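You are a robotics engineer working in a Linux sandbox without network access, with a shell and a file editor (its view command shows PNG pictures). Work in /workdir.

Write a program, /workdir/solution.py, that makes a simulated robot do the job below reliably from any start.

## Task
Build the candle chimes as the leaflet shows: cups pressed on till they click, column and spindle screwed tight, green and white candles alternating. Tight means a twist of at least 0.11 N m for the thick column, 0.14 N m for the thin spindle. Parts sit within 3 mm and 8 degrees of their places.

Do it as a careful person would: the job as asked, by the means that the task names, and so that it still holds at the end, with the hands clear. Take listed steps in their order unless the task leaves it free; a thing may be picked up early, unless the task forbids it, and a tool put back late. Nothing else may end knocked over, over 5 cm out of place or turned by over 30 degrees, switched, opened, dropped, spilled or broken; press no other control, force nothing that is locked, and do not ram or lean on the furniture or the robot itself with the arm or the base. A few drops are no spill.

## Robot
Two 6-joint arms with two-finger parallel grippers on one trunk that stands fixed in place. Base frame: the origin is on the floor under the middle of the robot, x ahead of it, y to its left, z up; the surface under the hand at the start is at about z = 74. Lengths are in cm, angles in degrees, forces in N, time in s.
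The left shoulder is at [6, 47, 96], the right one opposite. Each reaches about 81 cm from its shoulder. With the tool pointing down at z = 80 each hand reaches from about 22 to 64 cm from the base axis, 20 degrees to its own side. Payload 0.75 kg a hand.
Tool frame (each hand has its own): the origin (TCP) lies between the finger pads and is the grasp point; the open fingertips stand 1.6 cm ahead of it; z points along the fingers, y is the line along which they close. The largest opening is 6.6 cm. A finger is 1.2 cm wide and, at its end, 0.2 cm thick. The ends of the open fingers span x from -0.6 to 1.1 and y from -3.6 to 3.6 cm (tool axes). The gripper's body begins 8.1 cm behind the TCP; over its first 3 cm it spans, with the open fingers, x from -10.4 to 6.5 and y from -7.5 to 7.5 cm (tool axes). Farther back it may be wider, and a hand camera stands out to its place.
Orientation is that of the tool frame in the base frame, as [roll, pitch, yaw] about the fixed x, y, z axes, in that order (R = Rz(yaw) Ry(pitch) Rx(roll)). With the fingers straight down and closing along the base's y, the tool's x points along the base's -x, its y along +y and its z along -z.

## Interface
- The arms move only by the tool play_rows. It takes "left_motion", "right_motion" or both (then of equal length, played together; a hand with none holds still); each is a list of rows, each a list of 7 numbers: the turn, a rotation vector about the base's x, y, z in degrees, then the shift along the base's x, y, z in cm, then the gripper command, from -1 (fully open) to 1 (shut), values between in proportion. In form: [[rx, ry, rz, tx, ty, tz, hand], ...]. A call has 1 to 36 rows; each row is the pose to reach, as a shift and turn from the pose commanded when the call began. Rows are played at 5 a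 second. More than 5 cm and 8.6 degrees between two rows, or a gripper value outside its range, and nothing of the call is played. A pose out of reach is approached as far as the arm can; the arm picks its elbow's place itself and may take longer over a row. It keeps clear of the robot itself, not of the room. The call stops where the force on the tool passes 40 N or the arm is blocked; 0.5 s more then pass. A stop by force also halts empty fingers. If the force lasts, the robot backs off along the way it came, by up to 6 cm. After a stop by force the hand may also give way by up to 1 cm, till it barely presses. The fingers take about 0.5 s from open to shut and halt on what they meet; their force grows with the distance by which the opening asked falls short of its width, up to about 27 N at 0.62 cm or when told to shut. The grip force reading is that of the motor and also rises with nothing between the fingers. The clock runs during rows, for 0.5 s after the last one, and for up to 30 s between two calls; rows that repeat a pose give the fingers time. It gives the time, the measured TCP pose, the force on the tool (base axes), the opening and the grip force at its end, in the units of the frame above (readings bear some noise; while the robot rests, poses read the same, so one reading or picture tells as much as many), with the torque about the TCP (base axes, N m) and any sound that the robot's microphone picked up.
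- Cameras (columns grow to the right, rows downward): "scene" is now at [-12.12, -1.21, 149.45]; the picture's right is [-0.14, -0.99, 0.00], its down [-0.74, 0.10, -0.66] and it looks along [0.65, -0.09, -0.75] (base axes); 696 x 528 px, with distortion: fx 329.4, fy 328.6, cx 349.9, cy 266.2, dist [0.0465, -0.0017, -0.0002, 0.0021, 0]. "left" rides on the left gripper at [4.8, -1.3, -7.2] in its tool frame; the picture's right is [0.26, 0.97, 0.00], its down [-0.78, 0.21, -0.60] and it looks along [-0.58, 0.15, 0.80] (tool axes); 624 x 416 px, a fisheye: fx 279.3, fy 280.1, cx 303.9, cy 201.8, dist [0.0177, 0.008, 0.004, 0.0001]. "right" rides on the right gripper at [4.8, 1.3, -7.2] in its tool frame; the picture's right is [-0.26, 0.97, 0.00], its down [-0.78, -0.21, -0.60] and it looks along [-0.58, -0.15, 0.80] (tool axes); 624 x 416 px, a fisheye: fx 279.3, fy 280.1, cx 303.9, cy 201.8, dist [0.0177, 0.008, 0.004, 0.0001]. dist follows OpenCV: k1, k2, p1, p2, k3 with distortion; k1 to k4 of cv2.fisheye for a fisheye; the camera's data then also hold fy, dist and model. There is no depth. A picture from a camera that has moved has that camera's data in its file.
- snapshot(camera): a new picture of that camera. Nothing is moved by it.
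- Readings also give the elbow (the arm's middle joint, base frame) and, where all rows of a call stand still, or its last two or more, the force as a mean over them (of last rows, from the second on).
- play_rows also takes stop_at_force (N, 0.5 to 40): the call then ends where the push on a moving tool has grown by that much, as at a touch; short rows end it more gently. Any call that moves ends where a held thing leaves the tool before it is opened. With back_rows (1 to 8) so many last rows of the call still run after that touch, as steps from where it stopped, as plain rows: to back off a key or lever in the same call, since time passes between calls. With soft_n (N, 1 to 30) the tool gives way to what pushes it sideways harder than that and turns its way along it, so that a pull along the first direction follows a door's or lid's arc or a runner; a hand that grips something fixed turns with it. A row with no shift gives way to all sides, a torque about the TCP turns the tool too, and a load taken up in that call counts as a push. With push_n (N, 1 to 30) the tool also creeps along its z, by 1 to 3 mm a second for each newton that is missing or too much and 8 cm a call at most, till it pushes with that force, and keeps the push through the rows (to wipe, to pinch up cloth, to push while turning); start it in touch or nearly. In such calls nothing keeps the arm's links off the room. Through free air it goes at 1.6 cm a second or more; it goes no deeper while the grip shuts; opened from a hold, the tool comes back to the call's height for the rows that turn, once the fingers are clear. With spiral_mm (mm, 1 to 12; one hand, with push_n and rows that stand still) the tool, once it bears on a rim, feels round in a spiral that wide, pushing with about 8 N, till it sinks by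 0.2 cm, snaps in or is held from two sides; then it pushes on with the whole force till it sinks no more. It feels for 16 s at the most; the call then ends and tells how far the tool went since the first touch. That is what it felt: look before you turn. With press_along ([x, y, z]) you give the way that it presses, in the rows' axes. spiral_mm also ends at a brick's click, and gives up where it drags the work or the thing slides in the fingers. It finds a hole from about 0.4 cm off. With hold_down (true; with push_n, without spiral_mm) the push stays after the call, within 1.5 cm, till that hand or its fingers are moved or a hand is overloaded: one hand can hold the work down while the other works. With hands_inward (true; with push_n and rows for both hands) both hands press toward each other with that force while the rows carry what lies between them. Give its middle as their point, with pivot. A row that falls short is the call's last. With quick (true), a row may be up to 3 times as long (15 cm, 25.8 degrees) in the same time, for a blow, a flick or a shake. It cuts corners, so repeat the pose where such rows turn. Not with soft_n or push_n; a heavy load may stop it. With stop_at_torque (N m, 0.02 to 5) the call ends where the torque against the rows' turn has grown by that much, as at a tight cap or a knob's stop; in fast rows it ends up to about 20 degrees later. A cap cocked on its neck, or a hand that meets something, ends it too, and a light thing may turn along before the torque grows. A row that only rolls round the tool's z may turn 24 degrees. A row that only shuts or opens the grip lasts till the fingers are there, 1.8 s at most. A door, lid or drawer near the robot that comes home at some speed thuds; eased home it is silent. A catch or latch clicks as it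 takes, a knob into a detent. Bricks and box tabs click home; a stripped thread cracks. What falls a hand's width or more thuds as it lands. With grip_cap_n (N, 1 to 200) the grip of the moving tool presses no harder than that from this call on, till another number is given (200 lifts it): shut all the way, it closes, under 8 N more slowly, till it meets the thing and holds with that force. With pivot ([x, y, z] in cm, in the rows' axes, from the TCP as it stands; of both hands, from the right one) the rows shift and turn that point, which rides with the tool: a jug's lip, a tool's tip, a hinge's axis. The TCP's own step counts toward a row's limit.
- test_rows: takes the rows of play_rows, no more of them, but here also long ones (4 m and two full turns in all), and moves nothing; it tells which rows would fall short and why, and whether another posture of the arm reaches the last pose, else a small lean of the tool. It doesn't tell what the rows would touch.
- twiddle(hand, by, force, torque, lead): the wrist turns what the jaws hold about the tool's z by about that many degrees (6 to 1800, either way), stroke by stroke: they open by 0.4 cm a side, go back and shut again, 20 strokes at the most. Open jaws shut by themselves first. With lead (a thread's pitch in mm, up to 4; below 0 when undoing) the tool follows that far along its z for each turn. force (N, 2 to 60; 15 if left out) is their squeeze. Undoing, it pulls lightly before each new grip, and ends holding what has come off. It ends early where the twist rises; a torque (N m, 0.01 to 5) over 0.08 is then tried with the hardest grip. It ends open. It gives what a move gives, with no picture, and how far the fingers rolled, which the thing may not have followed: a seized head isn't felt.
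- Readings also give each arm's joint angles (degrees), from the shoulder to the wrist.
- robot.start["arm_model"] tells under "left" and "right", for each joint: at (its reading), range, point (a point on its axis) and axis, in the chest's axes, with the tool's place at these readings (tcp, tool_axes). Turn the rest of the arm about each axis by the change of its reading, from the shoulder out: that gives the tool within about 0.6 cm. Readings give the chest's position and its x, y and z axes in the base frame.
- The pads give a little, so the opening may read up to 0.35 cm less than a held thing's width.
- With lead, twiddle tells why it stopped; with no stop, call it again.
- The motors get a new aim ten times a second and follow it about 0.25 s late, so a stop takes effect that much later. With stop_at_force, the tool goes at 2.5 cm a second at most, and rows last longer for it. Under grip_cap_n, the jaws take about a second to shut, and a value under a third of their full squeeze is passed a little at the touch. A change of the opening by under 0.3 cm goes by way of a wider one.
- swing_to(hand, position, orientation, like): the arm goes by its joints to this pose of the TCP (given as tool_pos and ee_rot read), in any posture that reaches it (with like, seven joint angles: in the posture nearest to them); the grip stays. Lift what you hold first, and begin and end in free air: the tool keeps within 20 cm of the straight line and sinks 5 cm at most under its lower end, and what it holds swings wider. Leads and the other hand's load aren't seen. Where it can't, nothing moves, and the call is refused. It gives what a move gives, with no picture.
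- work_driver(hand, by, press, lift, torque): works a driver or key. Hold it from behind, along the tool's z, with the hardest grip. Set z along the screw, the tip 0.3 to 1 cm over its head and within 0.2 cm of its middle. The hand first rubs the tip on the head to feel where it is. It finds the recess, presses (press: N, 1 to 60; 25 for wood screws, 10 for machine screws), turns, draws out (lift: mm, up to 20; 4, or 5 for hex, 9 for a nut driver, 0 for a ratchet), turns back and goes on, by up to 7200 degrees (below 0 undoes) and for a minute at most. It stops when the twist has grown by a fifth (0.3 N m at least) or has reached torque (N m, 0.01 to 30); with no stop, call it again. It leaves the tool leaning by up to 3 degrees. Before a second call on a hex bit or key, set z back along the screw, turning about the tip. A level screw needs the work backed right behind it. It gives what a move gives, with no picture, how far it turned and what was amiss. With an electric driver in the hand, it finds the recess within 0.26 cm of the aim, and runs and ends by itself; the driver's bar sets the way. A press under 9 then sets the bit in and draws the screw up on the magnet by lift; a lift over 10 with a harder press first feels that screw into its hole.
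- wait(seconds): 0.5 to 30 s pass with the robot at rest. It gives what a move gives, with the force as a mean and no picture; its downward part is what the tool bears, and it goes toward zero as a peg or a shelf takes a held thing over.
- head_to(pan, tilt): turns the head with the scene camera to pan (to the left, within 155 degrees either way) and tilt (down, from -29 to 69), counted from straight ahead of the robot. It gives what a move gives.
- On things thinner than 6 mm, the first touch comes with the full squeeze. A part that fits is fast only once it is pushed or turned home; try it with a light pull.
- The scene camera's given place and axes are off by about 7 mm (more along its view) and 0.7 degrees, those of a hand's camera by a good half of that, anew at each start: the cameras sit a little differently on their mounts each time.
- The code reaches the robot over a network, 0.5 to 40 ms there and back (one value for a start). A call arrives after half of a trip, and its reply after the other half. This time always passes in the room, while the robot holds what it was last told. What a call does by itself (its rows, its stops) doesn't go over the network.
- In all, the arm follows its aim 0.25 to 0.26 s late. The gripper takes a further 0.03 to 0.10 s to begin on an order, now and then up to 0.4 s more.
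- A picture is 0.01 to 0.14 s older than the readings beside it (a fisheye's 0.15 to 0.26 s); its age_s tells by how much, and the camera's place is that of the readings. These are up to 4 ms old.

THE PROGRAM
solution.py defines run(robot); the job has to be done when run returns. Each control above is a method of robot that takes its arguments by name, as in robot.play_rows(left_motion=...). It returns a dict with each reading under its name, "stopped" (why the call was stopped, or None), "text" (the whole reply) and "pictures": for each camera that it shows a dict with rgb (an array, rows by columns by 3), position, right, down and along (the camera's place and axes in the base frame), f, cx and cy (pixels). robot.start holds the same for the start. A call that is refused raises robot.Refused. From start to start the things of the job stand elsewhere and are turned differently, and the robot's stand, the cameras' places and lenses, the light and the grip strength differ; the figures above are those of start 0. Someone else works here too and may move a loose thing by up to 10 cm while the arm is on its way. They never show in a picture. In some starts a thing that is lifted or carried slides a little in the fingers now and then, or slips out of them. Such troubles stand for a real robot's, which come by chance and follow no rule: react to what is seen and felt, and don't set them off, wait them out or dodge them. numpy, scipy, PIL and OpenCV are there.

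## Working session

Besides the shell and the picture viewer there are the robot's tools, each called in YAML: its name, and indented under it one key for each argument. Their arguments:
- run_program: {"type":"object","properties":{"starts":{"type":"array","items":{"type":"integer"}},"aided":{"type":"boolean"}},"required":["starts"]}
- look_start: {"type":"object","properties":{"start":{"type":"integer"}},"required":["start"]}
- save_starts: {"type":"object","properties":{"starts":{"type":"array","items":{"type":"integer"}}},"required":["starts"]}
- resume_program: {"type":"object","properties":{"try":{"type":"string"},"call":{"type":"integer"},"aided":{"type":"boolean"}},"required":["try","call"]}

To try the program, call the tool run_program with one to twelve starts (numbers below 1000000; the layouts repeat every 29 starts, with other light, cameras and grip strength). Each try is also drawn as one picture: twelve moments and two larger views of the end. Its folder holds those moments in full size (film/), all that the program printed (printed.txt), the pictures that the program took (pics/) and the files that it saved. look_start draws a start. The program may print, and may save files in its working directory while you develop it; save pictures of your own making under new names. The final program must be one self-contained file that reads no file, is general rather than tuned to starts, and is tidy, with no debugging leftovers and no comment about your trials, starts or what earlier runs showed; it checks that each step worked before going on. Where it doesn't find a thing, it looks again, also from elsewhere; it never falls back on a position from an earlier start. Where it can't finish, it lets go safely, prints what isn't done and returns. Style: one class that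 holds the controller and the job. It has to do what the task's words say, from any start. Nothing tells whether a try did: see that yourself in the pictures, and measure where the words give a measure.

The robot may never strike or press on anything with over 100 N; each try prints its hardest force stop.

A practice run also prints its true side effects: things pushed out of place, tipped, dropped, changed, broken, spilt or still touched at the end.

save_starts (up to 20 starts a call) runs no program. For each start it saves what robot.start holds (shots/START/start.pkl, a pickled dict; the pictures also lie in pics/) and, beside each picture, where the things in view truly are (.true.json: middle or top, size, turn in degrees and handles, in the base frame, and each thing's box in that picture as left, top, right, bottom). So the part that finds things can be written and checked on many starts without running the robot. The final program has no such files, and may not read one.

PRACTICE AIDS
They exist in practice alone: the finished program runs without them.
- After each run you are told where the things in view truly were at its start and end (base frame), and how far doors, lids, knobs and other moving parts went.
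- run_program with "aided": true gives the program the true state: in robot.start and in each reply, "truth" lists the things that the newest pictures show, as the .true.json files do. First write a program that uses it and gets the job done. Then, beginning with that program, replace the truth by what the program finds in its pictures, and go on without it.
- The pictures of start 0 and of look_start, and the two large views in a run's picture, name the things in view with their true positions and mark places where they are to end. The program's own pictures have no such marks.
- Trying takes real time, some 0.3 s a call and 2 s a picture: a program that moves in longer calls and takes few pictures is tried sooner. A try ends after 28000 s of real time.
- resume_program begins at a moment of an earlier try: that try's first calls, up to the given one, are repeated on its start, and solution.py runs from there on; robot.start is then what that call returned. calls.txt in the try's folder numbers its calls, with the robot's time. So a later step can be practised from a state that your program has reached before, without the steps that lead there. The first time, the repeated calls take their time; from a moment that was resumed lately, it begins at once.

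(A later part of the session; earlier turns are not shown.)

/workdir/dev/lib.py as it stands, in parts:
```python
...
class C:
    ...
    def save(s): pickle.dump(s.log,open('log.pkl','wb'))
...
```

```bash
cd /workdir; wc -l src/*; sed -n 1,420p src/f_job.py
```

```text
   679 src/a_head.py
   278 src/b_filter.py
   178 src/c_motion.py
   204 src/d_plan.py
   302 src/e_find.py
   601 src/f_job.py
  2242 total

    # ---- Handling parts ----

    @staticmethod
    def new_seat(kind, parent, shift, turns=None, material=None):
        """A place for a part, with a penalty for each turn about it.

        It is on the table, in a holder or, if it is final, on another part.
        """
        seat = SimpleNamespace(kind=kind, parent=parent, local=pose(shift), material=material,
                               turns=turns or dict.fromkeys(ALL_ROUND, 0), entry=0, tilt=55,
                               final=bool(parent) and not parent.holds)
        if seat.final:
            seat.entry, seat.tilt = PARTS[kind].entry, PARTS[kind].tilt
        elif parent:
            seat.entry = parent.shape.bounds[1, 2] - shift[2]
        seat.threaded = seat.final and PARTS[kind].torque > 0
        return seat

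    def occupant(self, seat):
        return next((thing for thing in self.kit if thing.seat is seat), None)

    def offset(self, thing, seat):
        """A thing's pose in the axes of a seat."""
        return inverse(self.where(seat)) @ self.where(thing)

    def headroom(self, thing, tool):
        """How far a tool has to rise for its fingertips to be above a thing."""
        return self.cloud(thing)[:, 2].max() + 0.2 - fingertips(tool, 3)[:, 2].min()

    @staticmethod
    def is_fast(thing):
        return bool(thing.seat) and thing.kind in ("cup", "column", "bar", "spindle")

    def unsettle(self, thing, amount):
        """A thing may have moved by about so many cm, in the ways that are open to it."""
        yaw = 10 * (thing.period > 0)
        if thing.parent in self.arms:
            ways = [10, 20, yaw, 0.8, 0.5, 0.8]
        elif self.is_fast(thing):
            ways = [0, 0, yaw, 0, 0, 0]
        elif thing.seat:
            ways = [5, 5, 3 * yaw, 0.2, 0.2, 0.3]
        elif lean(self.where(thing)) > 4 or thing.parent:
            ways = [6, 6, 10, 1, 1, 0.3]
        else:
            ways = [0, 0, yaw, 1, 1, 0]
        self.loosen(thing, np.multiply(ways, amount))

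    def jolt(self, amount):
        """The foot may have slid by about so many cm, and what can turn on it may have turned."""
        self.loosen(self.foot, [0, 0, 18 * amount, amount, amount, 0])
        for thing in self.kit:
            if thing.seat and thing.period and not (thing.kind == "bar" and self.riders(thing)):
                play = 0.5 if self.is_fast(thing) else 2
                self.loosen(thing, [play, play, 4, 0, 0, 0])
                thing.turned = True

    def confirm(self, arm, *things):
        """Looks, and makes sure that these things are where they should be, or close by."""
        view = self.observe(arm)
        for thing in things:
            for item in reversed(list(self.lineage(thing))):
                if thing in view.seen or item in view.seen:
                    continue
                fit, hinted = self.look_around(view, item), item.parent is arm or item.seat
                item.sure = (not fit or fit.good or fit.edges.share < 0.25 or self.is_fast(item)
                             or bool(hinted) and fit.score > 0.27)
                if not item.sure:
                    if not hinted:
                        self.lose(item)
                    raise RuntimeError(f"{item.name} is not where it was")

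    def look_around(self, view, thing):
        """Fits a thing that may have moved; its pose is changed only on clear evidence."""
        before = self.covariance.copy(), thing.local
        self.unsettle(thing, 0.7)
        solid, others = self.with_riders(view, thing)
        if (thing.parent in self.arms or thing.period) and outline(view, solid, self.where(thing), others):
            self.examine(view, thing)
        fit = self.match(view, thing, solid, self.where(thing), others)
        if fit and fit.good and (fit.edges.share > 0.3 or fit.score > 0.52):
            return self.learn(view, fit)
        self.covariance, thing.local = before
        return fit

    def take(self, arm, thing, grasp):
        """Shuts the fingers on a thing."""
        def goal(lift):
            return raised(self.where(thing) @ grasp.pose, lift)

        def look(amount):
            self.unsettle(thing, amount)
            thing.turned = thing.turned or self.is_lying(thing)
            self.confirm(arm, thing)
            if np.linalg.norm(twist_between(planned, goal(0)) / [8, 8, 8, 1, 1, 1]) > 1.4:
                raise RuntimeError(f"{thing.name} has shifted")

        planned = goal(0)
        headroom = self.headroom(thing, planned)
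        arm.opening = grasp.width + 1.6
        self.travel(arm, goal(headroom + 2.5))
        look(0.15)
        if np.linalg.norm(twist_between(self.where(arm), goal(0))[3:5]) > 0.3:
            self.settle(arm, goal(headroom + 1), 0.3)
        self.line(arm, goal(0.8), 1.5, rest=1)
        look(0.03)
        low = fingertips(planned, grasp.width)[:, 2].min() < TABLE + 0.4
        arm.opening = grasp.width + (1.1 if low else 1.6)
        self.settle(arm, goal(0), 0.1 if thing.torque else 0.13, pace=0.4, upright=0.9 if low else 0.5)
        if low and self.reading[arm.name + "_force"][2] > 11:
            self.rise(arm, 0.1)
        self.shut(arm, thing, grasp)
        self.attach(thing, arm, self.where(thing), np.zeros(6))
        self.unsettle(thing, 0.15)

    def shut(self, arm, thing, grasp):
        if abs(self.grip(arm, 0) - grasp.width) > min(0.5, 0.6 * grasp.width):
            self.grip(arm, grasp.width + 1.6)
            self.unsettle(thing, 0.7)
            thing.sure = False
            raise RuntimeError(f"the fingers have missed {thing.name}")

    def pick(self, arm, thing, grasp):
        """Takes a thing, draws it out of its holder and measures how it sits in the fingers."""
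        depth = thing.parent.shape.bounds[1, 2] if thing.parent else max(1, thing.entry - 0.7)
        self.take(arm, thing, grasp)
        self.rise(arm, depth + 1.5, 0.8)
        self.confirm(arm, thing)

    def let_go(self, arm, thing, parent, place):
        """Takes most of the push off a thing and opens the fingers as far as there is room."""
        width, tool = self.opening(arm), self.where(arm)
        points = off_axis(place, self.obstacles(thing))
        points = points[points[:, 2] > fingertips(tool, width)[:, 2].min() + 0.1]
        self.attach(thing, parent, place, np.zeros(6))
        if thing.tight:
            # The grip is eased first, so that the wrist cannot undo the thread as it unwinds.
            arm.opening = width + 0.45
            self.play(arm, [arm.aim])
        self.play(arm, [0.4 * arm.aim + 0.6 * self.holding_aim(arm)])
        self.grip(arm, width + (1.6 if self.clearance(arm, tool, width + 1.6, points) > 0.6 else 0.9))

    def misfit(self, arm, thing, seat, amount):
        """Looks how far a held thing is beside and above a seat; both may have moved a little."""
        self.unsettle(thing, amount)
        for item in self.lineage(seat.parent):
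            self.unsettle(item, amount / 3)
        self.confirm(arm, thing, seat.parent)
        local = self.offset(thing, seat)
        at_mouth = carry(local, EZ * max(0, seat.entry - local[2, 3]))
        return np.linalg.norm(at_mouth[:2]), local[2, 3]

    def lower(self, arm, thing, seat):
        """Brings a held thing down onto a seat; False if this grip does not allow that."""
        def goal(lift):
            return self.where(seat) @ pose(trial + EZ * lift, EZ * turn) @ inverse(thing.local)

        def look(amount):
            self.misfit(arm, thing, seat, amount)
            if np.linalg.norm(twist_between(planned, goal(0)) / [7, 7, 20, 3, 3, 3]) > 1:
                raise RuntimeError(f"{thing.name} or its seat has shifted")

        grasp = SimpleNamespace(pose=inverse(thing.local), width=self.opening(arm))
        effort, turn = self.best_turn(arm, grasp, seat, self.obstacles(thing), {})
        if effort == np.inf or lean(thing.local) < 175 - seat.tilt or not self.is_firm(thing, grasp, seat):
            return False
        # After two misses it is tried a little beside the seat's middle, each time on another side.
        trial = spin(EZ, 137 * thing.misses)[:3, 0] * 0.14 * (thing.misses > 1)
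        if seat.threaded:
            turn += arm.side * self.joints_for(arm, goal(0))[5] + 155
        planned = goal(0)
        self.travel(arm, goal(seat.entry + 2))
        look(0.15)
        if seat.parent is None:
            self.line(arm, goal(-0.15), 0.4, free=False)
            return True
        self.settle(arm, goal(seat.entry + 0.7), 0.2, 3)
        look(0.03)
        self.settle(arm, goal(seat.entry + 0.5), 0.1, 4)
        if self.press(arm, thing, seat, goal):
            return True
        thing.misses += 1
        self.rise(arm, seat.entry + 1 - self.offset(thing, seat)[2, 3], 0.6)
        self.jolt(0.1)
        self.misfit(arm, thing, seat, 0.15)
        if thing.misses % 3 == 2:
            self.jolt(0.5)
            self.visit(self.middle(seat.parent))
        raise RuntimeError(f"{thing.name} has not gone onto its seat")

    def press(self, arm, thing, seat, goal):
        """Pushes a held thing home in stages, each only if it has entered; tells if it got there."""
        clicks = self.clicks
        stages = [seat.entry - depth for depth in (0.9, 1.8) if seat.entry > 1.3 * depth]
        stages += [-thing.push - more for more in (0, 0.5, 0.9)]
        for count, stage in enumerate(stages):
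            self.line(arm, goal(stage), 0.5 if seat.entry - stage > 4 else 0.3, free=False)
            if thing.kind == "cup" and self.clicks > clicks:
                return True
            aside, above = self.misfit(arm, thing, seat, 0.08)
            if seat.threaded:
                return aside < 0.17 and above < seat.entry + 0.1
            # The wheel gives way under a striker that stands on its rim.
            entered = 0.3 if thing.kind != "striker" else 1.1 if count else 0.4
            if aside > 0.4 or above > seat.entry - entered or lean(self.offset(thing, seat)) > 8:
                return False
            if thing.kind != "cup" and above < (0.45 if stage == stages[-1] else 0.25) and stage <= 0:
                return True
        return False

    def screw(self, arm, thing, seat):
        """Runs a part down its thread, stroke by stroke, and then twists it tight."""
        grasp, snug = next(self.grasps(thing, (0,))), False
        height = self.offset(thing, seat)[2, 3]
        for _ in range(16):
            self.attach(thing, seat.parent, raised(self.where(seat), height), np.zeros(6))
            thing.seat = seat
            if snug:
                twist = self.tighten(arm)
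                thing.tight, snug = twist > thing.torque, twist > 0.05
            else:
                snug = not all(self.roll(arm, angle, stop_at_torque=0.09) and self.twist(arm) < 0.08
                               for angle in (0, 163) if angle > arm.side * arm.aim[5])
            if self.opening(arm) < 1:
                self.jolt(1)
                self.foot.sure = thing.tight = False
                raise RuntimeError(f"{thing.name} has left the fingers")
            if thing.tight:
                return
            self.let_go(arm, thing, seat.parent, raised(self.where(thing), -min(0.09, height)))
            arm.opening = 4.6
            self.roll(arm, -163)
            self.loosen(thing, [0.5, 0.5, 0, 0.02, 0.02, 0.06])
            self.jolt(0.3)
            self.confirm(arm, self.foot, thing)
            height, yaw = self.offset(thing, seat)[2, 3], heading(-self.where(arm)[:2, 0])
            point = self.where(thing)[:3, 3] + EZ * grasp.pose[2, 3]
            self.settle(arm, downward(point, yaw) @ pose(-EX * (0.27 if snug else 0.13)), 0.1, 4)
            self.shut(arm, thing, grasp)
        raise LookupError(f"{thing.name} does not come tight")

    def twist(self, arm):
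        """The clockwise torque that the hand puts on a thing, with the wrist's friction taken off."""
        return -self.read_pose(arm)[:3, 2] @ self.reading[arm.name + "_ft_torque"] - WRIST_FRICTION

    def tighten(self, arm):
        """Twists on in small steps and gives the greatest twist felt.

        A stop on torque would not do here: the wrist springs back from it and undoes the thread.
        """
        greatest = 0
        for _ in range(12):
            self.roll(arm, arm.side * arm.aim[5] + 7)
            greatest = max(greatest, self.twist(arm))
            if greatest > TIGHT or self.opening(arm) < 1.85:
                break
        return greatest

    def leave(self, arm, thing, seat):
        """Lets go of a thing on its seat, draws back and looks at it."""
        local, clicks = self.offset(thing, seat), self.clicks
        shift = local[:3, 3] * (0 if seat.parent else [1, 1, 0])
        place = self.where(seat) @ pose(shift, EZ * heading(local[:2, 0]) * (thing.period > 0))
        self.let_go(arm, thing, seat.parent, place)
        if seat.parent:
            thing.seat = seat if seat.final else None
            self.loosen(thing, np.multiply([1.5, 1.5, 0, 0.06, 0.06, 0.15], 1 - 0.6 * self.is_fast(thing)))
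            self.jolt(0.25 if thing.torque else 0.05)
        else:
            self.tie(thing, self.dependence(arm, place[:3, 3]) * np.c_[[0, 0, thing.period > 0, 1, 1, 0]])
            self.unsettle(thing, 0.2)
        self.rise(arm, self.headroom(thing, self.where(arm)) + 1.5, 1.2)
        if thing.kind == "cup" and self.clicks < clicks:
            self.unseat(thing)
        self.confirm(arm, thing)

    def unseat(self, thing):
        self.attach(thing, None, self.where(thing), [2, 2, 2, 0.1, 0.1, 0.1])
        thing.seat = None

    def sits_well(self, thing):
        local, middle = self.offset(thing, thing.seat), EZ * thing.shape.middle[2]
        return np.linalg.norm(carry(local, middle) - middle) < 0.3 and lean(local) < 8

    def put_down(self, arm, *seats):
        """Leaves what a hand holds on a free part of the table, standing if that can be done."""
        thing = self.load(arm)
        for seat in (*seats, *(seat for _, seat in self.resting_seats(thing, [arm], arm))):
            if thing.sure and self.lower(arm, thing, seat):
                self.leave(arm, thing, seat)
                return
        tool = self.laying_pose(arm, thing)
        self.travel(arm, raised(tool, 5))
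        self.line(arm, tool, 0.5, free=False, stop_at_force=18)
        self.let_go(arm, thing, None, self.where(thing))
        self.lose(thing)
        self.line(arm, raised(self.where(arm) @ pose(-2 * EZ), 0.3), 0.7, rest=1)
        self.rise(arm, thing.shape.radius + 2.5)

    def shift(self, thing, picks, next_arm):
        """Moves a thing to a free part of the table, upright if it can; tells if there was a way."""
        arms = [arm for arm in self.arms if any(way[1] is arm and way[0] < picks[0][0] + 1 for way in picks)]
        ways = [(*self.best_way(thing, picks, seat), penalty, [seat])
                for penalty, seat in self.resting_seats(thing, arms, next_arm)]
        if self.is_lying(thing):
            ways.append((*min(picks, key=lambda way: way[0] + way[2].tilt / 6), 12, []))
        effort, arm, grasp, _, seats = min(ways, key=lambda way: way[0] + way[3], default=[np.inf] * 5)
        if effort == np.inf:
            return next_arm is not picks[0][1] and self.shift(thing, picks, picks[0][1])
        self.pick(arm, thing, grasp)
        self.put_down(arm, *seats)
        return True

    # ---- The steps of the leaflet ----

    def take_stock(self, seat=None):
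        """Frees the hands of all but a part for this seat, and makes sure of everything in doubt."""
        for arm in self.arms:
            thing = self.load(arm)
            if thing and not (thing.sure and seat and self.suits(thing, seat)):
                self.put_down(arm)
        self.find_all()

    @staticmethod
    def suits(thing, seat):
        return thing.kind == seat.kind and seat.material in (None, thing.material) and not thing.seat

    def place_foot(self):
        """One move toward having the foot where both arms can work on it; True once it is there."""
        foot = self.foot
        self.take_stock()
        self.work_place = self.choose_work_place()
        way = self.work_place - self.where(foot)[:3, 3]
        if np.linalg.norm(way) > 1.5 and foot.relays < 3 + min(foot.misses, 3):
            screwing = min(self.arms, key=lambda arm: self.span(arm, self.work_place))
            for thing in self.in_the_way(self.work_place):
                picks = self.picks(thing)
                if picks and self.shift(thing, picks, screwing if thing.torque else picks[0][1]):
                    return False
            points = self.obstacles(foot, *self.riders(foot))
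            places = [pose(way * share) @ self.where(foot) for share in np.linspace(0.2, 1, 5)]
            options = [(sum(self.effort(arm, place @ grasp.pose, 2, 3, points) for place in places) / 3
                        + effort, arm, grasp) for effort, arm, grasp in self.picks(foot)]
            effort, arm, grasp = min(options, key=lambda option: option[0], default=[np.inf] * 3)
            if effort < np.inf:
                self.slide(arm, grasp, way)
                return False
        self.work_place = None
        return True

    def slide(self, arm, grasp, way):
        """Draws the foot over the table by its stud; where it has stuck before, more lightly and slowly."""
        foot = self.foot
        self.take(arm, foot, grasp)
        goal = pose(way + 0.8 * unit(way) + EZ * (0.2 if foot.misses else -0.2)) @ self.where(arm)
        foot.misses += not self.line(arm, goal, 0.4 if foot.misses else 0.6, free=False)
        foot.relays += 1
        self.let_go(arm, foot, None, resting(foot.shape, self.middle(foot), heading(self.where(foot)[:2, 0])))
        self.unsettle(foot, 0.5)
        foot.sure = False
        self.rise(arm, 7)
        self.observe(arm)

    def prepare(self, seat):
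        """Chooses a part, arm and grasp for a seat; None if it first had to move something."""
        self.take_stock()
        spot = self.where(seat)[:3, 3]
        things = sorted((thing for thing in self.things if self.suits(thing, seat)),
                        key=lambda thing: (-thing.relays, np.linalg.norm(self.middle(thing) - spot)))
        for thing in things:
            picks = self.picks(thing)
            effort, arm, grasp = self.best_way(thing, picks, seat)
            awkward = picks and effort > picks[0][0] + 3
            if awkward and thing.relays < 7 and self.relay(thing, picks, seat, effort):
                thing.relays += 1
                return None
            if effort < np.inf:
                return arm, thing, grasp
        self.make_room(things)
        return None

    def relay(self, thing, picks, seat, effort):
        """Moves a part to where it can be gripped better, if that beats the direct way's effort."""
        if thing.kind == "striker":
            return self.is_lying(thing) and self.shift(thing, picks, picks[0][1])
        any_pick = [(grasp.penalty, arm, grasp) for grasp in self.grasps(thing) for arm in self.arms]
        least, next_arm, _ = self.best_way(thing, any_pick, seat)
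        detour = 3 + 5 * thing.relays + 4 * (thing.kind == "candle")
        worth_it = self.is_lying(thing) or effort > picks[0][0] + least + detour
        return worth_it and least < np.inf and self.shift(thing, picks, next_arm)

    def make_room(self, things):
        """No hand can bring one of these parts: looks at them anew, or moves a neighbour away."""
        things[0].misses += 1
        if things[0].misses % 3 == 1:
            self.lose(things[0])
            return
        neighbours = [(np.linalg.norm(self.middle(item) - self.middle(thing)), item) for thing in things
                      for item in self.things if item.entry and not item.parent and item not in things]
        for distance, item in sorted(neighbours, key=lambda pair: pair[0]):
            if distance < 14 and item.relays < 2 and (picks := self.picks(item)):
                item.relays += 1
                if self.shift(item, picks, picks[0][1]):
                    return
        raise LookupError(f"no hand can bring {things[0].name} to its seat")

    def fill(self, seat):
        """One move toward having a part on a seat."""
        self.take_stock(seat)
        arm = next((arm for arm in self.arms if self.load(arm)), None)
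        thing = self.occupant(seat)
        if thing:
            effort, arm, grasp = self.best_way(thing, self.picks(thing), seat)
            if effort == np.inf:
                raise LookupError(f"no hand can get at {thing.name}")
            self.take(arm, thing, grasp)
        else:
            if not arm:
                if not (plan := self.prepare(seat)):
```

```bash
cd /workdir; ls runs/060_start205 runs/060_start205/pics | head -20; tail -15 runs/060_start205/calls.txt | cut -c1-220; cat dev/stub.py
```

```text
runs/060_start205:
calls.txt
film
film.png
pics
printed.txt
solution.py

runs/060_start205/pics:
000_left.json
000_left.png
000_right.json
000_right.png
000_scene.json
000_scene.png
007_scene.json
007_scene.png
010_right.json
010_right.png
013_right.json
422 717.4 s snapshot
423 719.6 s play_rows
424 719.6 s snapshot
425 721.6 s play_rows
426 723.7 s play_rows
427 723.7 s snapshot
428 726.3 s play_rows
429 726.3 s snapshot
430 727.7 s play_rows
431 729.1 s play_rows
432 730.6 s play_rows
433 730.7 s snapshot
434 732.3 s play_rows
435 733.9 s play_rows
436 741.5 s play_rows
import os,sys
os.environ['OMP_NUM_THREADS']='1'; os.environ['OPENBLAS_NUM_THREADS']='1'
sys.path.insert(0,'/workdir/dev')
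from run import go
def run(robot): go(robot)
```

View /workdir/runs/060_start212/film.png

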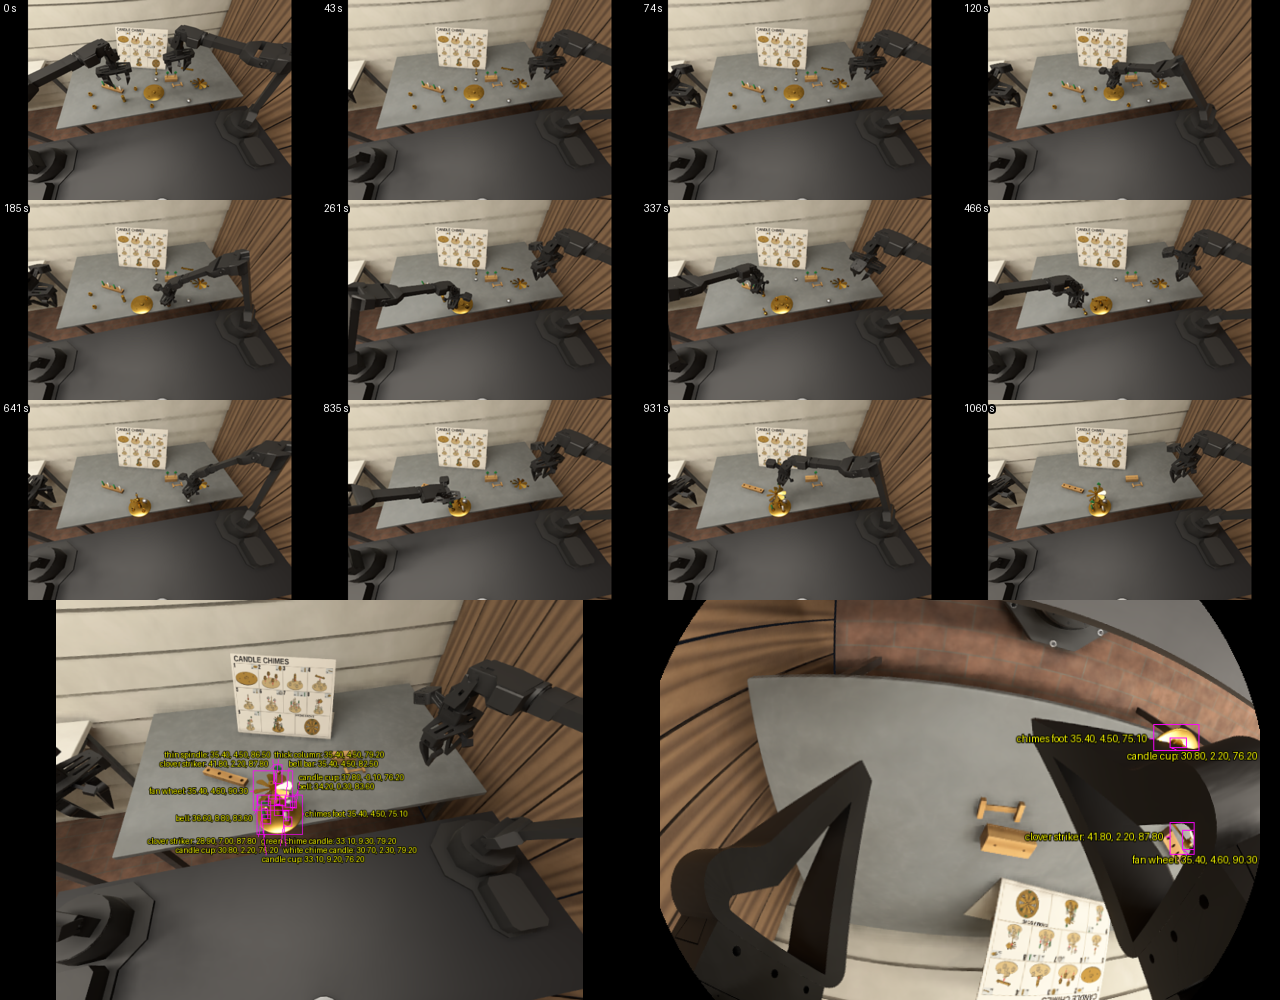

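```bash
cd /workdir; sed -n 420,601p src/f_job.py
```

```text
                if not (plan := self.prepare(seat)):
                    return
                self.pick(*plan)
                arm = plan[0]
            thing = self.load(arm)
            if not (self.suits(thing, seat) and self.lower(arm, thing, seat)):
                self.put_down(arm)
                return
        if seat.threaded:
            self.screw(arm, thing, seat)
        self.leave(arm, thing, seat)

    def is_done(self, seat):
        thing = self.occupant(seat)
        return thing and (thing.tight or not seat.threaded)

    def fill_seats(self):
        """One move toward having a part on each seat so far; True once they all sit well."""
        for seat in self.seats:
            thing = self.occupant(seat)
            loose = thing and not (self.is_fast(thing) or self.riders(thing))
            if loose and thing.sure and not self.sits_well(thing):
                self.unseat(thing)
            if not self.is_done(seat):
                self.fill(seat)
                return False
        certain = all(self.occupant(seat).sure for seat in self.seats)
        self.take_stock()
        return certain

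    def square_bar(self, bar, spindle):
        """Pushes the clamped bar round with two open fingers till it lies between the cups.

        It is only ever pushed clockwise, which cannot undo a thread.
        """
        def surplus():
            return (heading(self.offset(bar, bar.seat)[:2, 0]) + 7) % 90 - 7

        self.take_stock()
        if surplus() < 6 or bar.relays > 5:
            return True
        bar.relays += 1
        arm = min(self.arms, key=lambda arm: self.span(arm, self.middle(bar)) + 2 * (arm.parked > 0))
        tool = min((downward(self.where(bar)[:3, 3], heading(self.where(bar)[:2, 0]) + turn)
                    @ pose((-0.3, 0, -1.6)) for turn in (-30, 150)),
                   key=lambda tool: abs(arm.side * self.joints_for(arm, tool)[5] + 65))
        arm.opening = 5.4
        self.travel(arm, raised(tool, 11))
        self.settle(arm, raised(tool, 2), 0.25, pace=1.5)
        self.settle(arm, tool, 0.1, pace=0.5)
        self.grip(arm, arm.opening)
        slack = 24
        for _ in range(4):
            self.roll(arm, arm.side * arm.aim[5] + surplus() + slack, stop_at_torque=0.45)
            self.jolt(0.2)
            self.foot.turned = True
            self.confirm(arm, self.foot, bar)
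            slack = 0
            if surplus() < 3.5:
                break
        self.roll(arm, arm.side * arm.aim[5] - 20)
        self.rise(arm, self.headroom(spindle, self.where(arm)) + 1.5)
        self.jolt(0.05)
        self.confirm(arm, self.foot, bar)
        return False

    def true_up(self, seat):
        """Leads a hanging striker round till its clover and the wheel stand as in the leaflet."""
        def lack(thing):
            wanted = min(thing.seat.turns, key=thing.seat.turns.get)
            return (wanted - heading(self.offset(thing, thing.seat)[:2, 0]) + 90) % 180 - 90

        def path(tool):
            hub, held = self.where(wheel), inverse(self.where(seat)) @ tool
            return [hub @ spin(EZ, about_hub) @ seat.local @ spin(EZ, about_stem) @ held
                    for about_hub, about_stem in np.linspace(0, [lack(wheel), lack(striker)], 16)]

        if not self.fill_seats():
            return False
        wheel, striker = seat.parent, self.occupant(seat)
        if np.abs([lack(wheel), lack(striker), lack(wheel) + lack(striker)]).max() < 6 or striker.relays > 1:
            return True
        points, ways = self.obstacles(striker), []
        for arm, grasp in itertools.product(self.arms, self.grasps(striker)):
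            if self.is_firm(striker, grasp, seat):
                tools = path(self.where(striker) @ grasp.pose)
                effort = max(self.effort(arm, tool, grasp.width + 1.6, 3, points) for tool in tools)
                effort += self.detour(arm, tools[0])
                ways.append((effort + grasp.penalty + grasp.tilt / 5, arm, grasp))
        effort, arm, grasp = min(ways, key=lambda way: way[0])
        if effort == np.inf:
            return True
        striker.relays += 1
        self.take(arm, striker, grasp)
        self.follow(arm, [self.joints_for(arm, tool) for tool in path(self.where(arm))[1:]], free=False)
        wheel.local = wheel.local @ spin(EZ, lack(wheel))
        self.leave(arm, striker, seat)
        return False

    def persist(self, step, *arguments):
        """Repeats a step until it is done, drawing back after each mishap."""
        self.snags = []
        for _ in range(16):
            try:
                if step(*arguments):
                    return
            except (RuntimeError, self.robot.Refused) as mishap:
                print(f"Trying again: {mishap}.")
                self.snags += [self.where(arm) for arm in self.arms if not arm.parked]
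                self.draw_back()
        raise LookupError("too many mishaps")

    def draw_back(self):
        """Opens and raises a hand that is at work and carries nothing."""
        for arm in self.arms:
            if not arm.parked and not self.load(arm):
                self.grip(arm, arm.opening or self.opening(arm) + 1.6)
                self.rise(arm, 3)

    def mount(self, kind, parent, shift, turns=None, material=None):
        seat = self.new_seat(kind, parent, shift, turns, material)
        self.seats.append(seat)
        self.persist(self.fill_seats)
        return self.occupant(seat)

    def build(self):
        foot = self.foot
        crosswise = {turn: 3.5 * abs(np.cos(np.radians(turn))) ** 0.3 for turn in ALL_ROUND}
        self.persist(self.survey)
        self.persist(self.place_foot)
        pegs = [carry(spin(EZ, angle), [PEG_RADIUS, 0, 0.8]) for angle in range(45, 360, 90)]
        side = min(self.arms, key=lambda arm: arm.parked).side
        cups = [self.mount("cup", foot, peg)
                for peg in sorted(pegs, key=lambda peg: side * carry(self.where(foot), peg)[1])]
        # Once the column stands, the foot cannot be drawn by its stud, nor can a hand reach across it.
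        self.persist(self.place_foot)
        self.persist(self.prepare, self.new_seat("spindle", foot, EZ * 8.2))
        column = self.mount("column", foot, EZ * 1.4)
        # The bar is to lie between the cups, in the direction that leaves most room for the candles.
        # It is laid on a little short of that, since the spindle draws it along as it comes tight.
        toward = heading(carry(inverse(self.where(column)), self.arms[0].shoulder[:3, 3]))
        bar = self.mount("bar", column, EZ * 6.2, {
            turn + BAR_LEAD: 3 * np.sin(np.radians(turn - toward)) ** 2 for turn in range(0, 360, 90)})
        spindle = self.mount("spindle", column, EZ * 6.8)
        self.persist(self.square_bar, bar, spindle)
        for x in (-PIN_RADIUS, PIN_RADIUS):
            self.mount("bell", bar, (x, 0, 0.6))
        for cup in cups:
            angle = heading(carry(inverse(self.where(bar)), self.middle(cup)))
            self.mount("candle", cup, EZ * 1.3, material="green" if angle % 180 < 90 else "white")
        along = 90 * round(heading(bar.local[:2, 0]) / 90)
        wheel = self.mount("wheel", spindle, EZ * 6.4, {along + turn: crosswise[turn] for turn in crosswise})
        for x in (-EYELET_RADIUS, EYELET_RADIUS):
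            self.mount("striker", wheel, (x, 0, -5.3), crosswise)
        for seat in self.seats[:-3:-1]:
            self.persist(self.true_up, seat)
        for thing in self.kit:
            thing.sure = thing.sure and (not thing.seat or self.is_fast(thing))
        self.persist(self.fill_seats)

    def clear_hands(self):
        self.draw_back()
        for arm in sorted(self.arms, key=lambda arm: arm.parked):
            if self.load(arm):
                self.put_down(arm)
            self.park(arm)
        return True

    def work(self):
        """Does the whole job; where it cannot, it leaves things safe and says what is missing."""
        for phase in (self.build, lambda: self.persist(self.clear_hands)):
            try:
                phase()
            except (LookupError, self.robot.Refused) as trouble:
                print(f"Cannot go on: {trouble}.")
        undone = [thing.name for thing in self.kit
                  if thing.entry and not (thing.seat and self.is_done(thing.seat))]
        print(f"Not done: {', '.join(undone)}." if undone else "The chimes are built.")


def run(robot):
    ChimesBuilder(robot).work()
```

```bash
cd /workdir; cat src/e_find.py
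```

```text
    # ---- Finding things ----

    def lose(self, thing):
        self.attach(thing, None, self.where(thing), np.zeros(6))
        thing.found, thing.sure, thing.tight, thing.seat = False, False, False, None

    def attitudes(self, thing, step):
        """The yaws and rolls that a loose thing may have; once the work is under way it may lie."""
        may_lie = self.surveyed and thing.entry and thing.parent is None
        return [(yaw, roll) for roll in (stable_rolls(thing.shape) if may_lie else [0])
                for yaw in range(0, 360 if roll % 180 else max(thing.period, 1), step)]

    def sight(self, view):
        """Looks for the missing things in those parts of a picture that nothing known explains."""
        def cover(solid, place):
            return 1 - cv2.dilate(silhouette(view, solid, place), np.ones((3, 3)))

        def strayed(place, sort):
            return self.surveyed * min(0.3, np.linalg.norm((place - wanted[sort].local)[:2, 3]) / 100)

        def is_credible(place, kind):
            # Any shadow looks like steel on the map, and the floor by the table may look like brass.
            if not view.arm or kind != "bell" and place[0, 3] > self.table[0, 0] + 1:
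                return True
            spread = np.diag([0.5, 0.5, 5, 0.7, 0.7, 0.15]) ** 2
            fit = fit_shape(view, SHAPES[kind], place, spread, self.screens(view))
            outlined = fit and fit.score > 0.27 and fit.edges.share > 0.4
            return outlined and (kind != "bell" or is_steel(view, fit))

        sorts = {(thing.kind, thing.material): thing for thing in self.kit
                 if not thing.found and (self.surveyed or thing.kind not in ("candle", "striker"))}
        if not sorts:
            return
        seen = 1
        if not view.arm:
            maps = table_maps(view, seen)
            seen, self.table, self.leaflets = maps["seen"], table_top(maps["bare"]), maps["leaflets"]
        # The robot's plate may hide the table's near edge from the head.
        corner = self.table[0] - [10 if self.table[0, 0] < 26 else 1.5 if view.arm else 0, 0]
        seen = seen * ((MAP_POINTS[..., :2] > corner) & (MAP_POINTS[..., :2] < self.table[1])).all(2)
        for solid, place in self.screens(view) + [(leaflet, np.eye(4)) for leaflet in self.leaflets]:
            seen = seen * cover(solid, place)
        maps = table_maps(view, seen)
        seen = maps["seen"]
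        hits = [(0, place, sort) for sort, thing in sorts.items()
                for place in sightings(view, thing.shape, maps[sort[1]], seen, self.attitudes(thing, 12))
                if is_credible(place, thing.kind)]
        while True:
            wanted = {(thing.kind, thing.material): thing for thing in self.kit if not thing.found}
            hits = [(*overlap(view, SHAPES[sort[0]], place, maps[sort[1]], seen, 3), sort)
                    for _, place, sort in hits if sort in wanted]
            hits = [(match, place, sort) for match, place, sort in hits if match > 0.5 and not any(
                kind == sort[0] and np.linalg.norm(carry(place, SHAPES[kind].middle) - spot) < 2
                for kind, spot in self.mirages)]
            if not hits:
                return
            match, place, sort = max(hits, key=lambda hit: (hit[0] > 0.6, hit[0] - strayed(*hit[1:])))
            if match < 0.6:
                return
            self.note(view, wanted[sort], place)
            seen = seen * cover(SHAPES[sort[0]], place)
            if wanted[sort].holds and not self.surveyed:
                self.stock(view, wanted[sort], maps["green"])
                for thing in self.things:
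                    seen = seen * cover(thing.shape, self.where(thing))

    def is_over_foot(self, point):
        return np.linalg.norm(point[:2] - self.middle(self.foot)[:2]) < FOOT_RADIUS

    def lies_on_foot(self, thing):
        return thing is not self.foot and not thing.parent and self.is_over_foot(self.middle(thing))

    def rummage(self, view, thing):
        """Looks for a lost part on the foot, where only edges that nothing else explains give it away."""
        others, unexplained = self.screens(view), np.ones(view.rgb.shape, np.float32)
        for item in self.things:
            edges = outline(view, item.shape, self.where(item), self.screens(view, item))
            for pixel, normal in zip(edges.pixels, edges.normals) if edges else ():
                ends = np.int32(pixel + np.outer([-4, 4], normal[::-1] * [1, -1]) + 0.5)
                cv2.polylines(unexplained, [ends], False, 0, 3)
        view = SimpleNamespace(**{**vars(view), "slopes": {}, "mask": unexplained})
        spread = np.diag([5, 5, 7, 0.6, 0.6, 0.1]) ** 2
        spots = filter(self.is_over_foot, MAP_POINTS[::10, ::10].reshape(-1, 3))
        places = [raised(resting(thing.shape, spot, *attitude), FOOT_TOP)
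                  for spot, attitude in itertools.product(spots, self.attitudes(thing, 24))]
        fits = [fit_shape(view, thing.shape, place, spread, others, 1) for place in places]
        merit, place = max((((fit.score - 0.15) * fit.edges.share ** 0.5, fit.pose) for fit in fits if fit),
                           key=lambda pair: pair[0], default=(0, None))
        if merit > 0.18:
            self.note(view, thing, place)

    def note(self, view, thing, place):
        """Enters a newly sighted thing, whose place is as uncertain as the camera's."""
        def seen_at(errors):
            camera = self.camera_pose(view, errors)
            ray = camera[:3, :3] @ carry(inverse(view.pose), middle)
            return pose(camera[:3, 3] + ray * (middle[2] - camera[2, 3]) / ray[2])

        if self.riders(thing):
            change = turn_of(thing.local @ inverse(place))[2]
            place = place @ spin(EZ, thing.period * round(change / thing.period) if thing.period else change)
        middle, propped = carry(place, thing.shape.middle), thing.kind == "bar" or lean(place) > 1
        doubt = [8, 8, 6, 0.5, 0.5, 0.5] if propped else [0, 0, 6 * (thing.period > 0), 0.5, 0.5, 0.01]
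        self.attach(thing, None, raised(place, 0.5 * (thing.kind == "bar")), doubt)
        self.tie(thing, self.sensitivity(seen_at, view.slots, middle))
        thing.found, thing.sighted = True, middle

    def stock(self, view, holder, green):
        """Expects a part in each socket of a holder, the green ones where the picture is greenest."""
        kind, offsets = holder.holds
        places = [self.where(holder) @ pose((x, 0, 0.5)) for x in offsets]
        places.sort(key=lambda place: -(green * silhouette(view, SHAPES[kind], place)).sum())
        parts = sorted((thing for thing in self.kit if thing.kind == kind), key=lambda thing: thing.material)
        for thing, place in zip(parts, places):
            self.attach(thing, holder, place, [1, 1, 6 * (thing.period > 0), 0.1, 0.1, 0.04])
            thing.found, thing.sighted = True, self.middle(thing)

    def examine(self, view, thing):
        """Tries all attitudes that a thing may have and keeps the one that explains most edges."""
        def merit(fit, place):
            extent = (fit.weight / max(other.weight for other, _ in fits)) ** (1 if thing.parent else 0.5)
            turn = np.linalg.norm(turn_of(place @ inverse(now))) / fit.edges.share
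            return ((fit.score - 0.3) * extent - 0.003 * fit.surprise - 0.03 * (lean(place) > 30)
                    - turn / (2500 if thing.sure or thing.parent else 9000))

        now = self.where(thing)
        if thing.parent in self.arms:
            pinch = self.where(thing.parent) @ pose(PINCH)
            axes = [EY, thing.local[:3, 2]] if thing.kind == "bar" else [EY]
            places = [pinch @ spin(axis, turn) @ inverse(pinch) @ now
                      for axis in axes for turn in range(-80, 81, 16)]
        elif thing.parent or self.riders(thing):
            places = [now @ spin(EZ, turn - thing.period / 2) for turn in range(0, thing.period, 9)]
        else:
            height = max(FOOT_TOP * self.lies_on_foot(thing),
                         (lowest_point(thing.shape, now) - TABLE) * (thing.kind == "bar"))
            places = [raised(resting(thing.shape, self.middle(thing), *attitude), height)
                      for attitude in self.attitudes(thing, 10)]
        if len(places) < 2:
            return
        solid, others = self.with_riders(view, thing)
        fits = [(self.match(view, thing, solid, place, others, 1), place) for place in [now, *places]]
        fits = [(fit, place) for fit, place in fits if fit and fit.good]
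        best = max(fits, key=lambda pair: merit(*pair), default=None)
        if best and merit(*best) > 0:
            thing.local = inverse(self.where(thing.parent)) @ best[1]

    def observe(self, arm, reach=24, target=None):
        """Looks with a hand's camera and brings what is near up to date; names what it has seen."""
        def distance(thing):
            return np.linalg.norm(self.middle(thing) - view.pose[:3, 3])

        def rank(thing):
            doubt = 1 + 2 * (thing is not self.foot) + 2 * (thing.turned or not thing.sure)
            return doubt * distance(thing) / thing.shape.radius

        view = self.look(arm)
        view.seen = [thing for thing in sorted(self.things, key=rank)
                     if distance(thing) < reach + thing.shape.radius and self.check(
                         view, thing, thing is target or distance(thing) < 26 + 2 * thing.shape.radius)]
        if not self.surveyed:
            self.sight(view)
        return view

    def check(self, view, thing, close):
        """Tells whether a view shows a thing where it should be; a plain view settles any doubt."""
        solid, others = self.with_riders(view, thing)
        edges = outline(view, solid, self.where(thing), others)
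        enough = 0.25 if thing.seat else 0.6
        plain = close and edges is not None and edges.share > enough
        if not edges or not (thing.sure or plain or thing is self.foot):
            return False
        if thing.turned or not thing.sure:
            self.examine(view, thing)
        fit = self.track(view, thing)
        if not fit or not fit.good:
            if plain and thing.seat and thing.parent.period:
                self.loosen(thing.parent, [0, 0, 1.5, 0, 0, 0])
            elif plain and not thing.seat and thing.parent not in self.arms:
                self.unsettle(thing, 0.4 * thing.sure)
                thing.sure = False
            return False
        plain = plain and fit.edges.share > enough / 2 and lowest_point(thing.shape, fit.pose) > TABLE - 0.8
        if plain and thing.kind == "candle":
            plain = fit.score > 0.44
            if plain and not thing.seat:
                thing.material = wax_colour(view, fit) or thing.material
        elif plain and thing.kind == "bell" and not thing.parent:
            others = self.cloud(*[item for item in self.things if item is not thing]) - self.middle(thing)
            plain = is_steel(view, fit) and np.linalg.norm(others, axis=1).min(initial=9) > 1.2
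        thing.sure = thing.sure or plain
        if plain and not thing.parent:
            self.ground(thing)
        thing.turned = thing.turned and fit.edges.share < 0.25
        return True

    def viewpoint(self, arm, point, turns, target):
        """What it costs an arm to see a point well with its camera, and the pose for that."""
        heights = (84, 88, 93, 99) if target and self.surveyed else (88, 93, 99)
        eye, points, options = SimpleNamespace(arm=None), self.obstacles(), []
        screens, around = self.screens(eye, target), point + corners_of([np.outer([-1, 1], [1.5, 1.5, 1])])
        for back, height, turn in itertools.product((6, 12, 20, 30), heights, turns):
            yaw = heading(point - arm.shoulder[:3, 3]) + turn
            tool = downward((*(point - back * spin(EZ, yaw)[:3, 0])[:2], height), yaw, 15 * (back > 10))
            if self.clearance(arm, tool, FULL_OPENING, points) > 2.5 and tool[0, 3] < 56 and tool[1, 3] > -54:
                eye.pose = tool @ arm.mount
                distance = np.linalg.norm(eye.pose[:3, 3] - point)
                cost = self.strain(arm, tool) + distance / 8 + (distance > 28) + abs(turn) / 200
                cost += 3 * hidden(eye, around, screens).mean() + 0.3 * (arm.parked > 0)
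                options.append((cost, arm, tool))
        return min(options, key=lambda option: option[0], default=(np.inf, arm, None))

    def visit(self, point, turns=(0, -60, 60, -120, 120), target=None):
        """Looks at a point with the free hand that gets the best view of it."""
        cost, arm, tool = min((self.viewpoint(arm, point, turns, target)
                               for arm in self.arms if not self.load(arm)), key=lambda way: way[0])
        if cost == np.inf:
            return None
        arm.opening = FULL_OPENING
        self.travel(arm, tool)
        return self.observe(arm, 38, target)

    def search_views(self, thing):
        """Views in which to look for a thing: where it was, from the head, then all over the table."""
        if self.surveyed:
            yield self.visit(self.middle(thing))
        for arm in self.arms:
            self.park(arm, 49)
        yield self.look()
        for turn in (0, -70, 70) if self.surveyed and thing.entry else ():
            if view := self.visit(self.middle(self.foot), (turn,), self.foot):
                self.rummage(view, thing)
                yield view
        for x, turns in ((24, (-120, 120)), (44, (-60, 60)), (62, (0,))):
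            for y in (0, 20, 40, -20, -40, -58):
                yield self.visit(np.array([x, y, TABLE]), turns)

    def suppose(self, thing):
        """A part that was lost over a free seat or socket is first looked for in there."""
        for seat in self.seats + self.sockets(thing):
            local = self.offset(thing, seat)
            if self.suits(thing, seat) and np.linalg.norm(local[:2, 3]) < 1.5 and not self.occupant(seat):
                self.attach(thing, seat.parent, self.where(seat) @ spin(EZ, heading(local[:2, 0])),
                            [2, 2, 8 * (thing.period > 0), 0.1, 0.1, 0.3])
                thing.found, thing.sighted = True, np.zeros(3)
                thing.seat = seat if seat.final and thing.kind != "cup" else None

    def search(self, thing):
        """Looks for a missing thing from more and more places, a step at a time."""
        for _ in range(2):
            yield self.suppose(thing)
            yield from map(self.sight, filter(None, self.search_views(thing)))
            self.mirages = []
        raise LookupError(f"{thing.name} is nowhere to be seen")

    def verify(self, thing, last_place):
        """Looks closely at a sighted thing, and takes the sighting back if it is not there."""
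        for turns in ((0, -60, 60, -120, 120), (-35, 35, -95, 95)):
            self.visit(self.middle(thing), turns, thing)
            if thing.sure:
                return
        self.mirages.append((thing.kind, thing.sighted))
        self.lose(thing)
        thing.local = last_place

    def find_all(self):
        """Makes sure of everything, beginning near the hand that is out.

        All sightings are checked before any search, as one thing may have been taken for another.
        """
        def distance(thing):
            hand = self.where(min(self.arms, key=lambda arm: arm.parked))
            return np.linalg.norm(self.middle(thing) - hand[:3, 3])

        self.mirages = []
        searches = {thing.name: self.search(thing) for thing in self.kit}
        last_places = {thing.name: self.where(thing) for thing in self.kit}
        while doubtful := [thing for thing in self.kit if not thing.sure and thing.kind != "rest"]:
            if sighted := [thing for thing in self.things if not thing.sure]:
                thing = min(sighted, key=lambda thing: (thing.kind == "rest", distance(thing)))
                self.verify(thing, last_places[thing.name])
            else:
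                next(searches[min(doubtful, key=lambda thing: thing.found).name])

    def survey(self):
        """Finds everything on the table and calibrates the arms on it."""
        for arm in self.arms:
            self.park(arm, 49)
        self.sight(self.look())
        if not self.foot.found:
            self.find_all()
        for arm in sorted(self.arms, key=lambda arm: arm.side * self.middle(self.foot)[1]):
            for turns in ((0,), (30, 60), (-30, -60)):
                cost, _, tool = self.viewpoint(arm, self.middle(self.foot), turns, self.foot)
                if cost < np.inf:
                    self.travel(arm, tool)
                    view = self.observe(arm, 40)
            self.track_fingers(view)
        self.find_all()
        self.surveyed = True
        return True
```

```bash
cd /workdir; grep -n "def wax_colour" -A32 src/a_head.py; grep -n "material" src/*.py | cut -c1-170; ls runs/060_start205/pics | grep png | tail -22 | tr '\n' ' '; python3 - <<'E'
from PIL import Image
import glob
fs=sorted(glob.glob('runs/060_start205/pics/*.png'))[-16:]
W,H=416,277
im=Image.new('RGB',(W*4,H*4))
for i,f in enumerate(fs): im.paste(Image.open(f).resize((W,H)),(i%4*W,i//4*H))
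im.save('m.png')
E
```

```text
554:def wax_colour(view, fit):
555-    """Whether a fitted candle is green or white; None if it looks like something else."""
556-    points = fit.edges.points[fit.edges.rim] * [0.5, 0.5, 0.85] + 0.2 * EZ
557-    red, green, blue = np.median(sample(view.rgb, project(view, carry(fit.pose, points))[None])[0], 0)
558-    if green > 1.1 * red and blue < 0.72 * green:
559-        return "green"
560-    return "white" if blue > max(0.42 * red, 0.6 * green, 38) else None
561-
562-
563-def is_steel(view, fit):
564-    """Whether a fitted bell is as grey all over as the picture is on the whole."""
565-    def blueness(colours):
566-        return (colours[..., 2] + 3.0) / (colours[..., :2].max(-1) + 3.0)
567-
568-    points = np.concatenate([EZ + (fit.edges.points[fit.edges.rim] - EZ) * k for k in (0.2, 0.4, 0.6, 0.8)])
569-    inside, whole = sample(view.rgb, project(view, carry(fit.pose, points))[None]), view.rgb[::8, ::8]
570-    return np.percentile(blueness(inside), 12) > 0.78 * np.median(blueness(whole[whole[..., 1] > 25]))
571-
572-
573-MAP_ORIGIN, MAP_SCALE, MAP_SIZE = np.array([14.0, -78.0]), 4, (284, 568)
574-MAP_POINTS = np.dstack([*np.meshgrid(*(MAP_ORIGIN[k] + np.arange(MAP_SIZE[k]) / MAP_SCALE for k in (0, 1))),
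575-                        np.full(MAP_SIZE[::-1], TABLE)])
576-
577-
578-def ramp(values, low, high):
579-    return np.float32(np.clip((values - low) / (high - low), 0, 1))
580-
581-
582-def table_maps(view, seen):
583-    """The picture laid flat on the table, as maps of how strongly each material shows.
584-
585-    The leaflet, whose drawings look like parts, is left out and given as points on it.
586-    """
src/a_head.py:47:def part(material, count=1, period=0, handles=(), entry=0.0, push=0.2, tilt=55, torque=0.0, holds=()):
src/a_head.py:583:    """The picture laid flat on the table, as maps of how strongly each material shows.
src/a_head.py:648:def overlap(view, solid, place, material, seen, reach):
src/a_head.py:655:    material, seen = (cv2.getRectSubPix(image, (2 * (half + reach) + 1,) * 2, cell.tolist())
src/a_head.py:656:                      for image in (material, seen))
src/a_head.py:658:        (material * seen, inside), (seen, inside ** 2), (material ** 2 * seen, around)))
src/a_head.py:666:def sightings(view, solid, material, seen, attitudes):
src/a_head.py:667:    """For each patch of a material, the pose of a shape that explains it best."""
src/a_head.py:669:    density = cv2.GaussianBlur(material * seen, (0, 0), spread)
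src/a_head.py:675:            match, place = max((overlap(view, solid, resting(solid, spot, *attitude), material, seen,
src/b_filter.py:59:            thing.material = ("green", "white")[number % 2]
src/b_filter.py:208:        roughness = 25 if getattr(item, "material", "") == "wood" else 1
src/e_find.py:31:        sorts = {(thing.kind, thing.material): thing for thing in self.kit
src/e_find.py:50:            wanted = {(thing.kind, thing.material): thing for thing in self.kit if not thing.found}
src/e_find.py:114:        parts = sorted((thing for thing in self.kit if thing.kind == kind), key=lambda thing: thing.material)
src/e_find.py:188:                thing.material = wax_colour(view, fit) or thing.material
src/f_job.py:5:    def new_seat(kind, parent, shift, turns=None, material=None):
src/f_job.py:10:        seat = SimpleNamespace(kind=kind, parent=parent, local=pose(shift), material=material,
src/f_job.py:327:        return thing.kind == seat.kind and seat.material in (None, thing.material) and not thing.seat
src/f_job.py:539:    def mount(self, kind, parent, shift, turns=None, material=None):
src/f_job.py:540:        seat = self.new_seat(kind, parent, shift, turns, material)
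src/f_job.py:569:            self.mount("candle", cup, EZ * 1.3, material="green" if angle % 180 < 90 else "white")
419_right.png 421_right.png 423_right.png 425_right.png 427_right.png 432_right.png 434_right.png 436_right.png 440_right.png 442_right.png 444_right.png 447_right.png 449_right.png 453_right.png 457_left.png 459_left.png 463_left.png 466_left.png 468_left.png 471_left.png 473_left.png 477_left.png 
```

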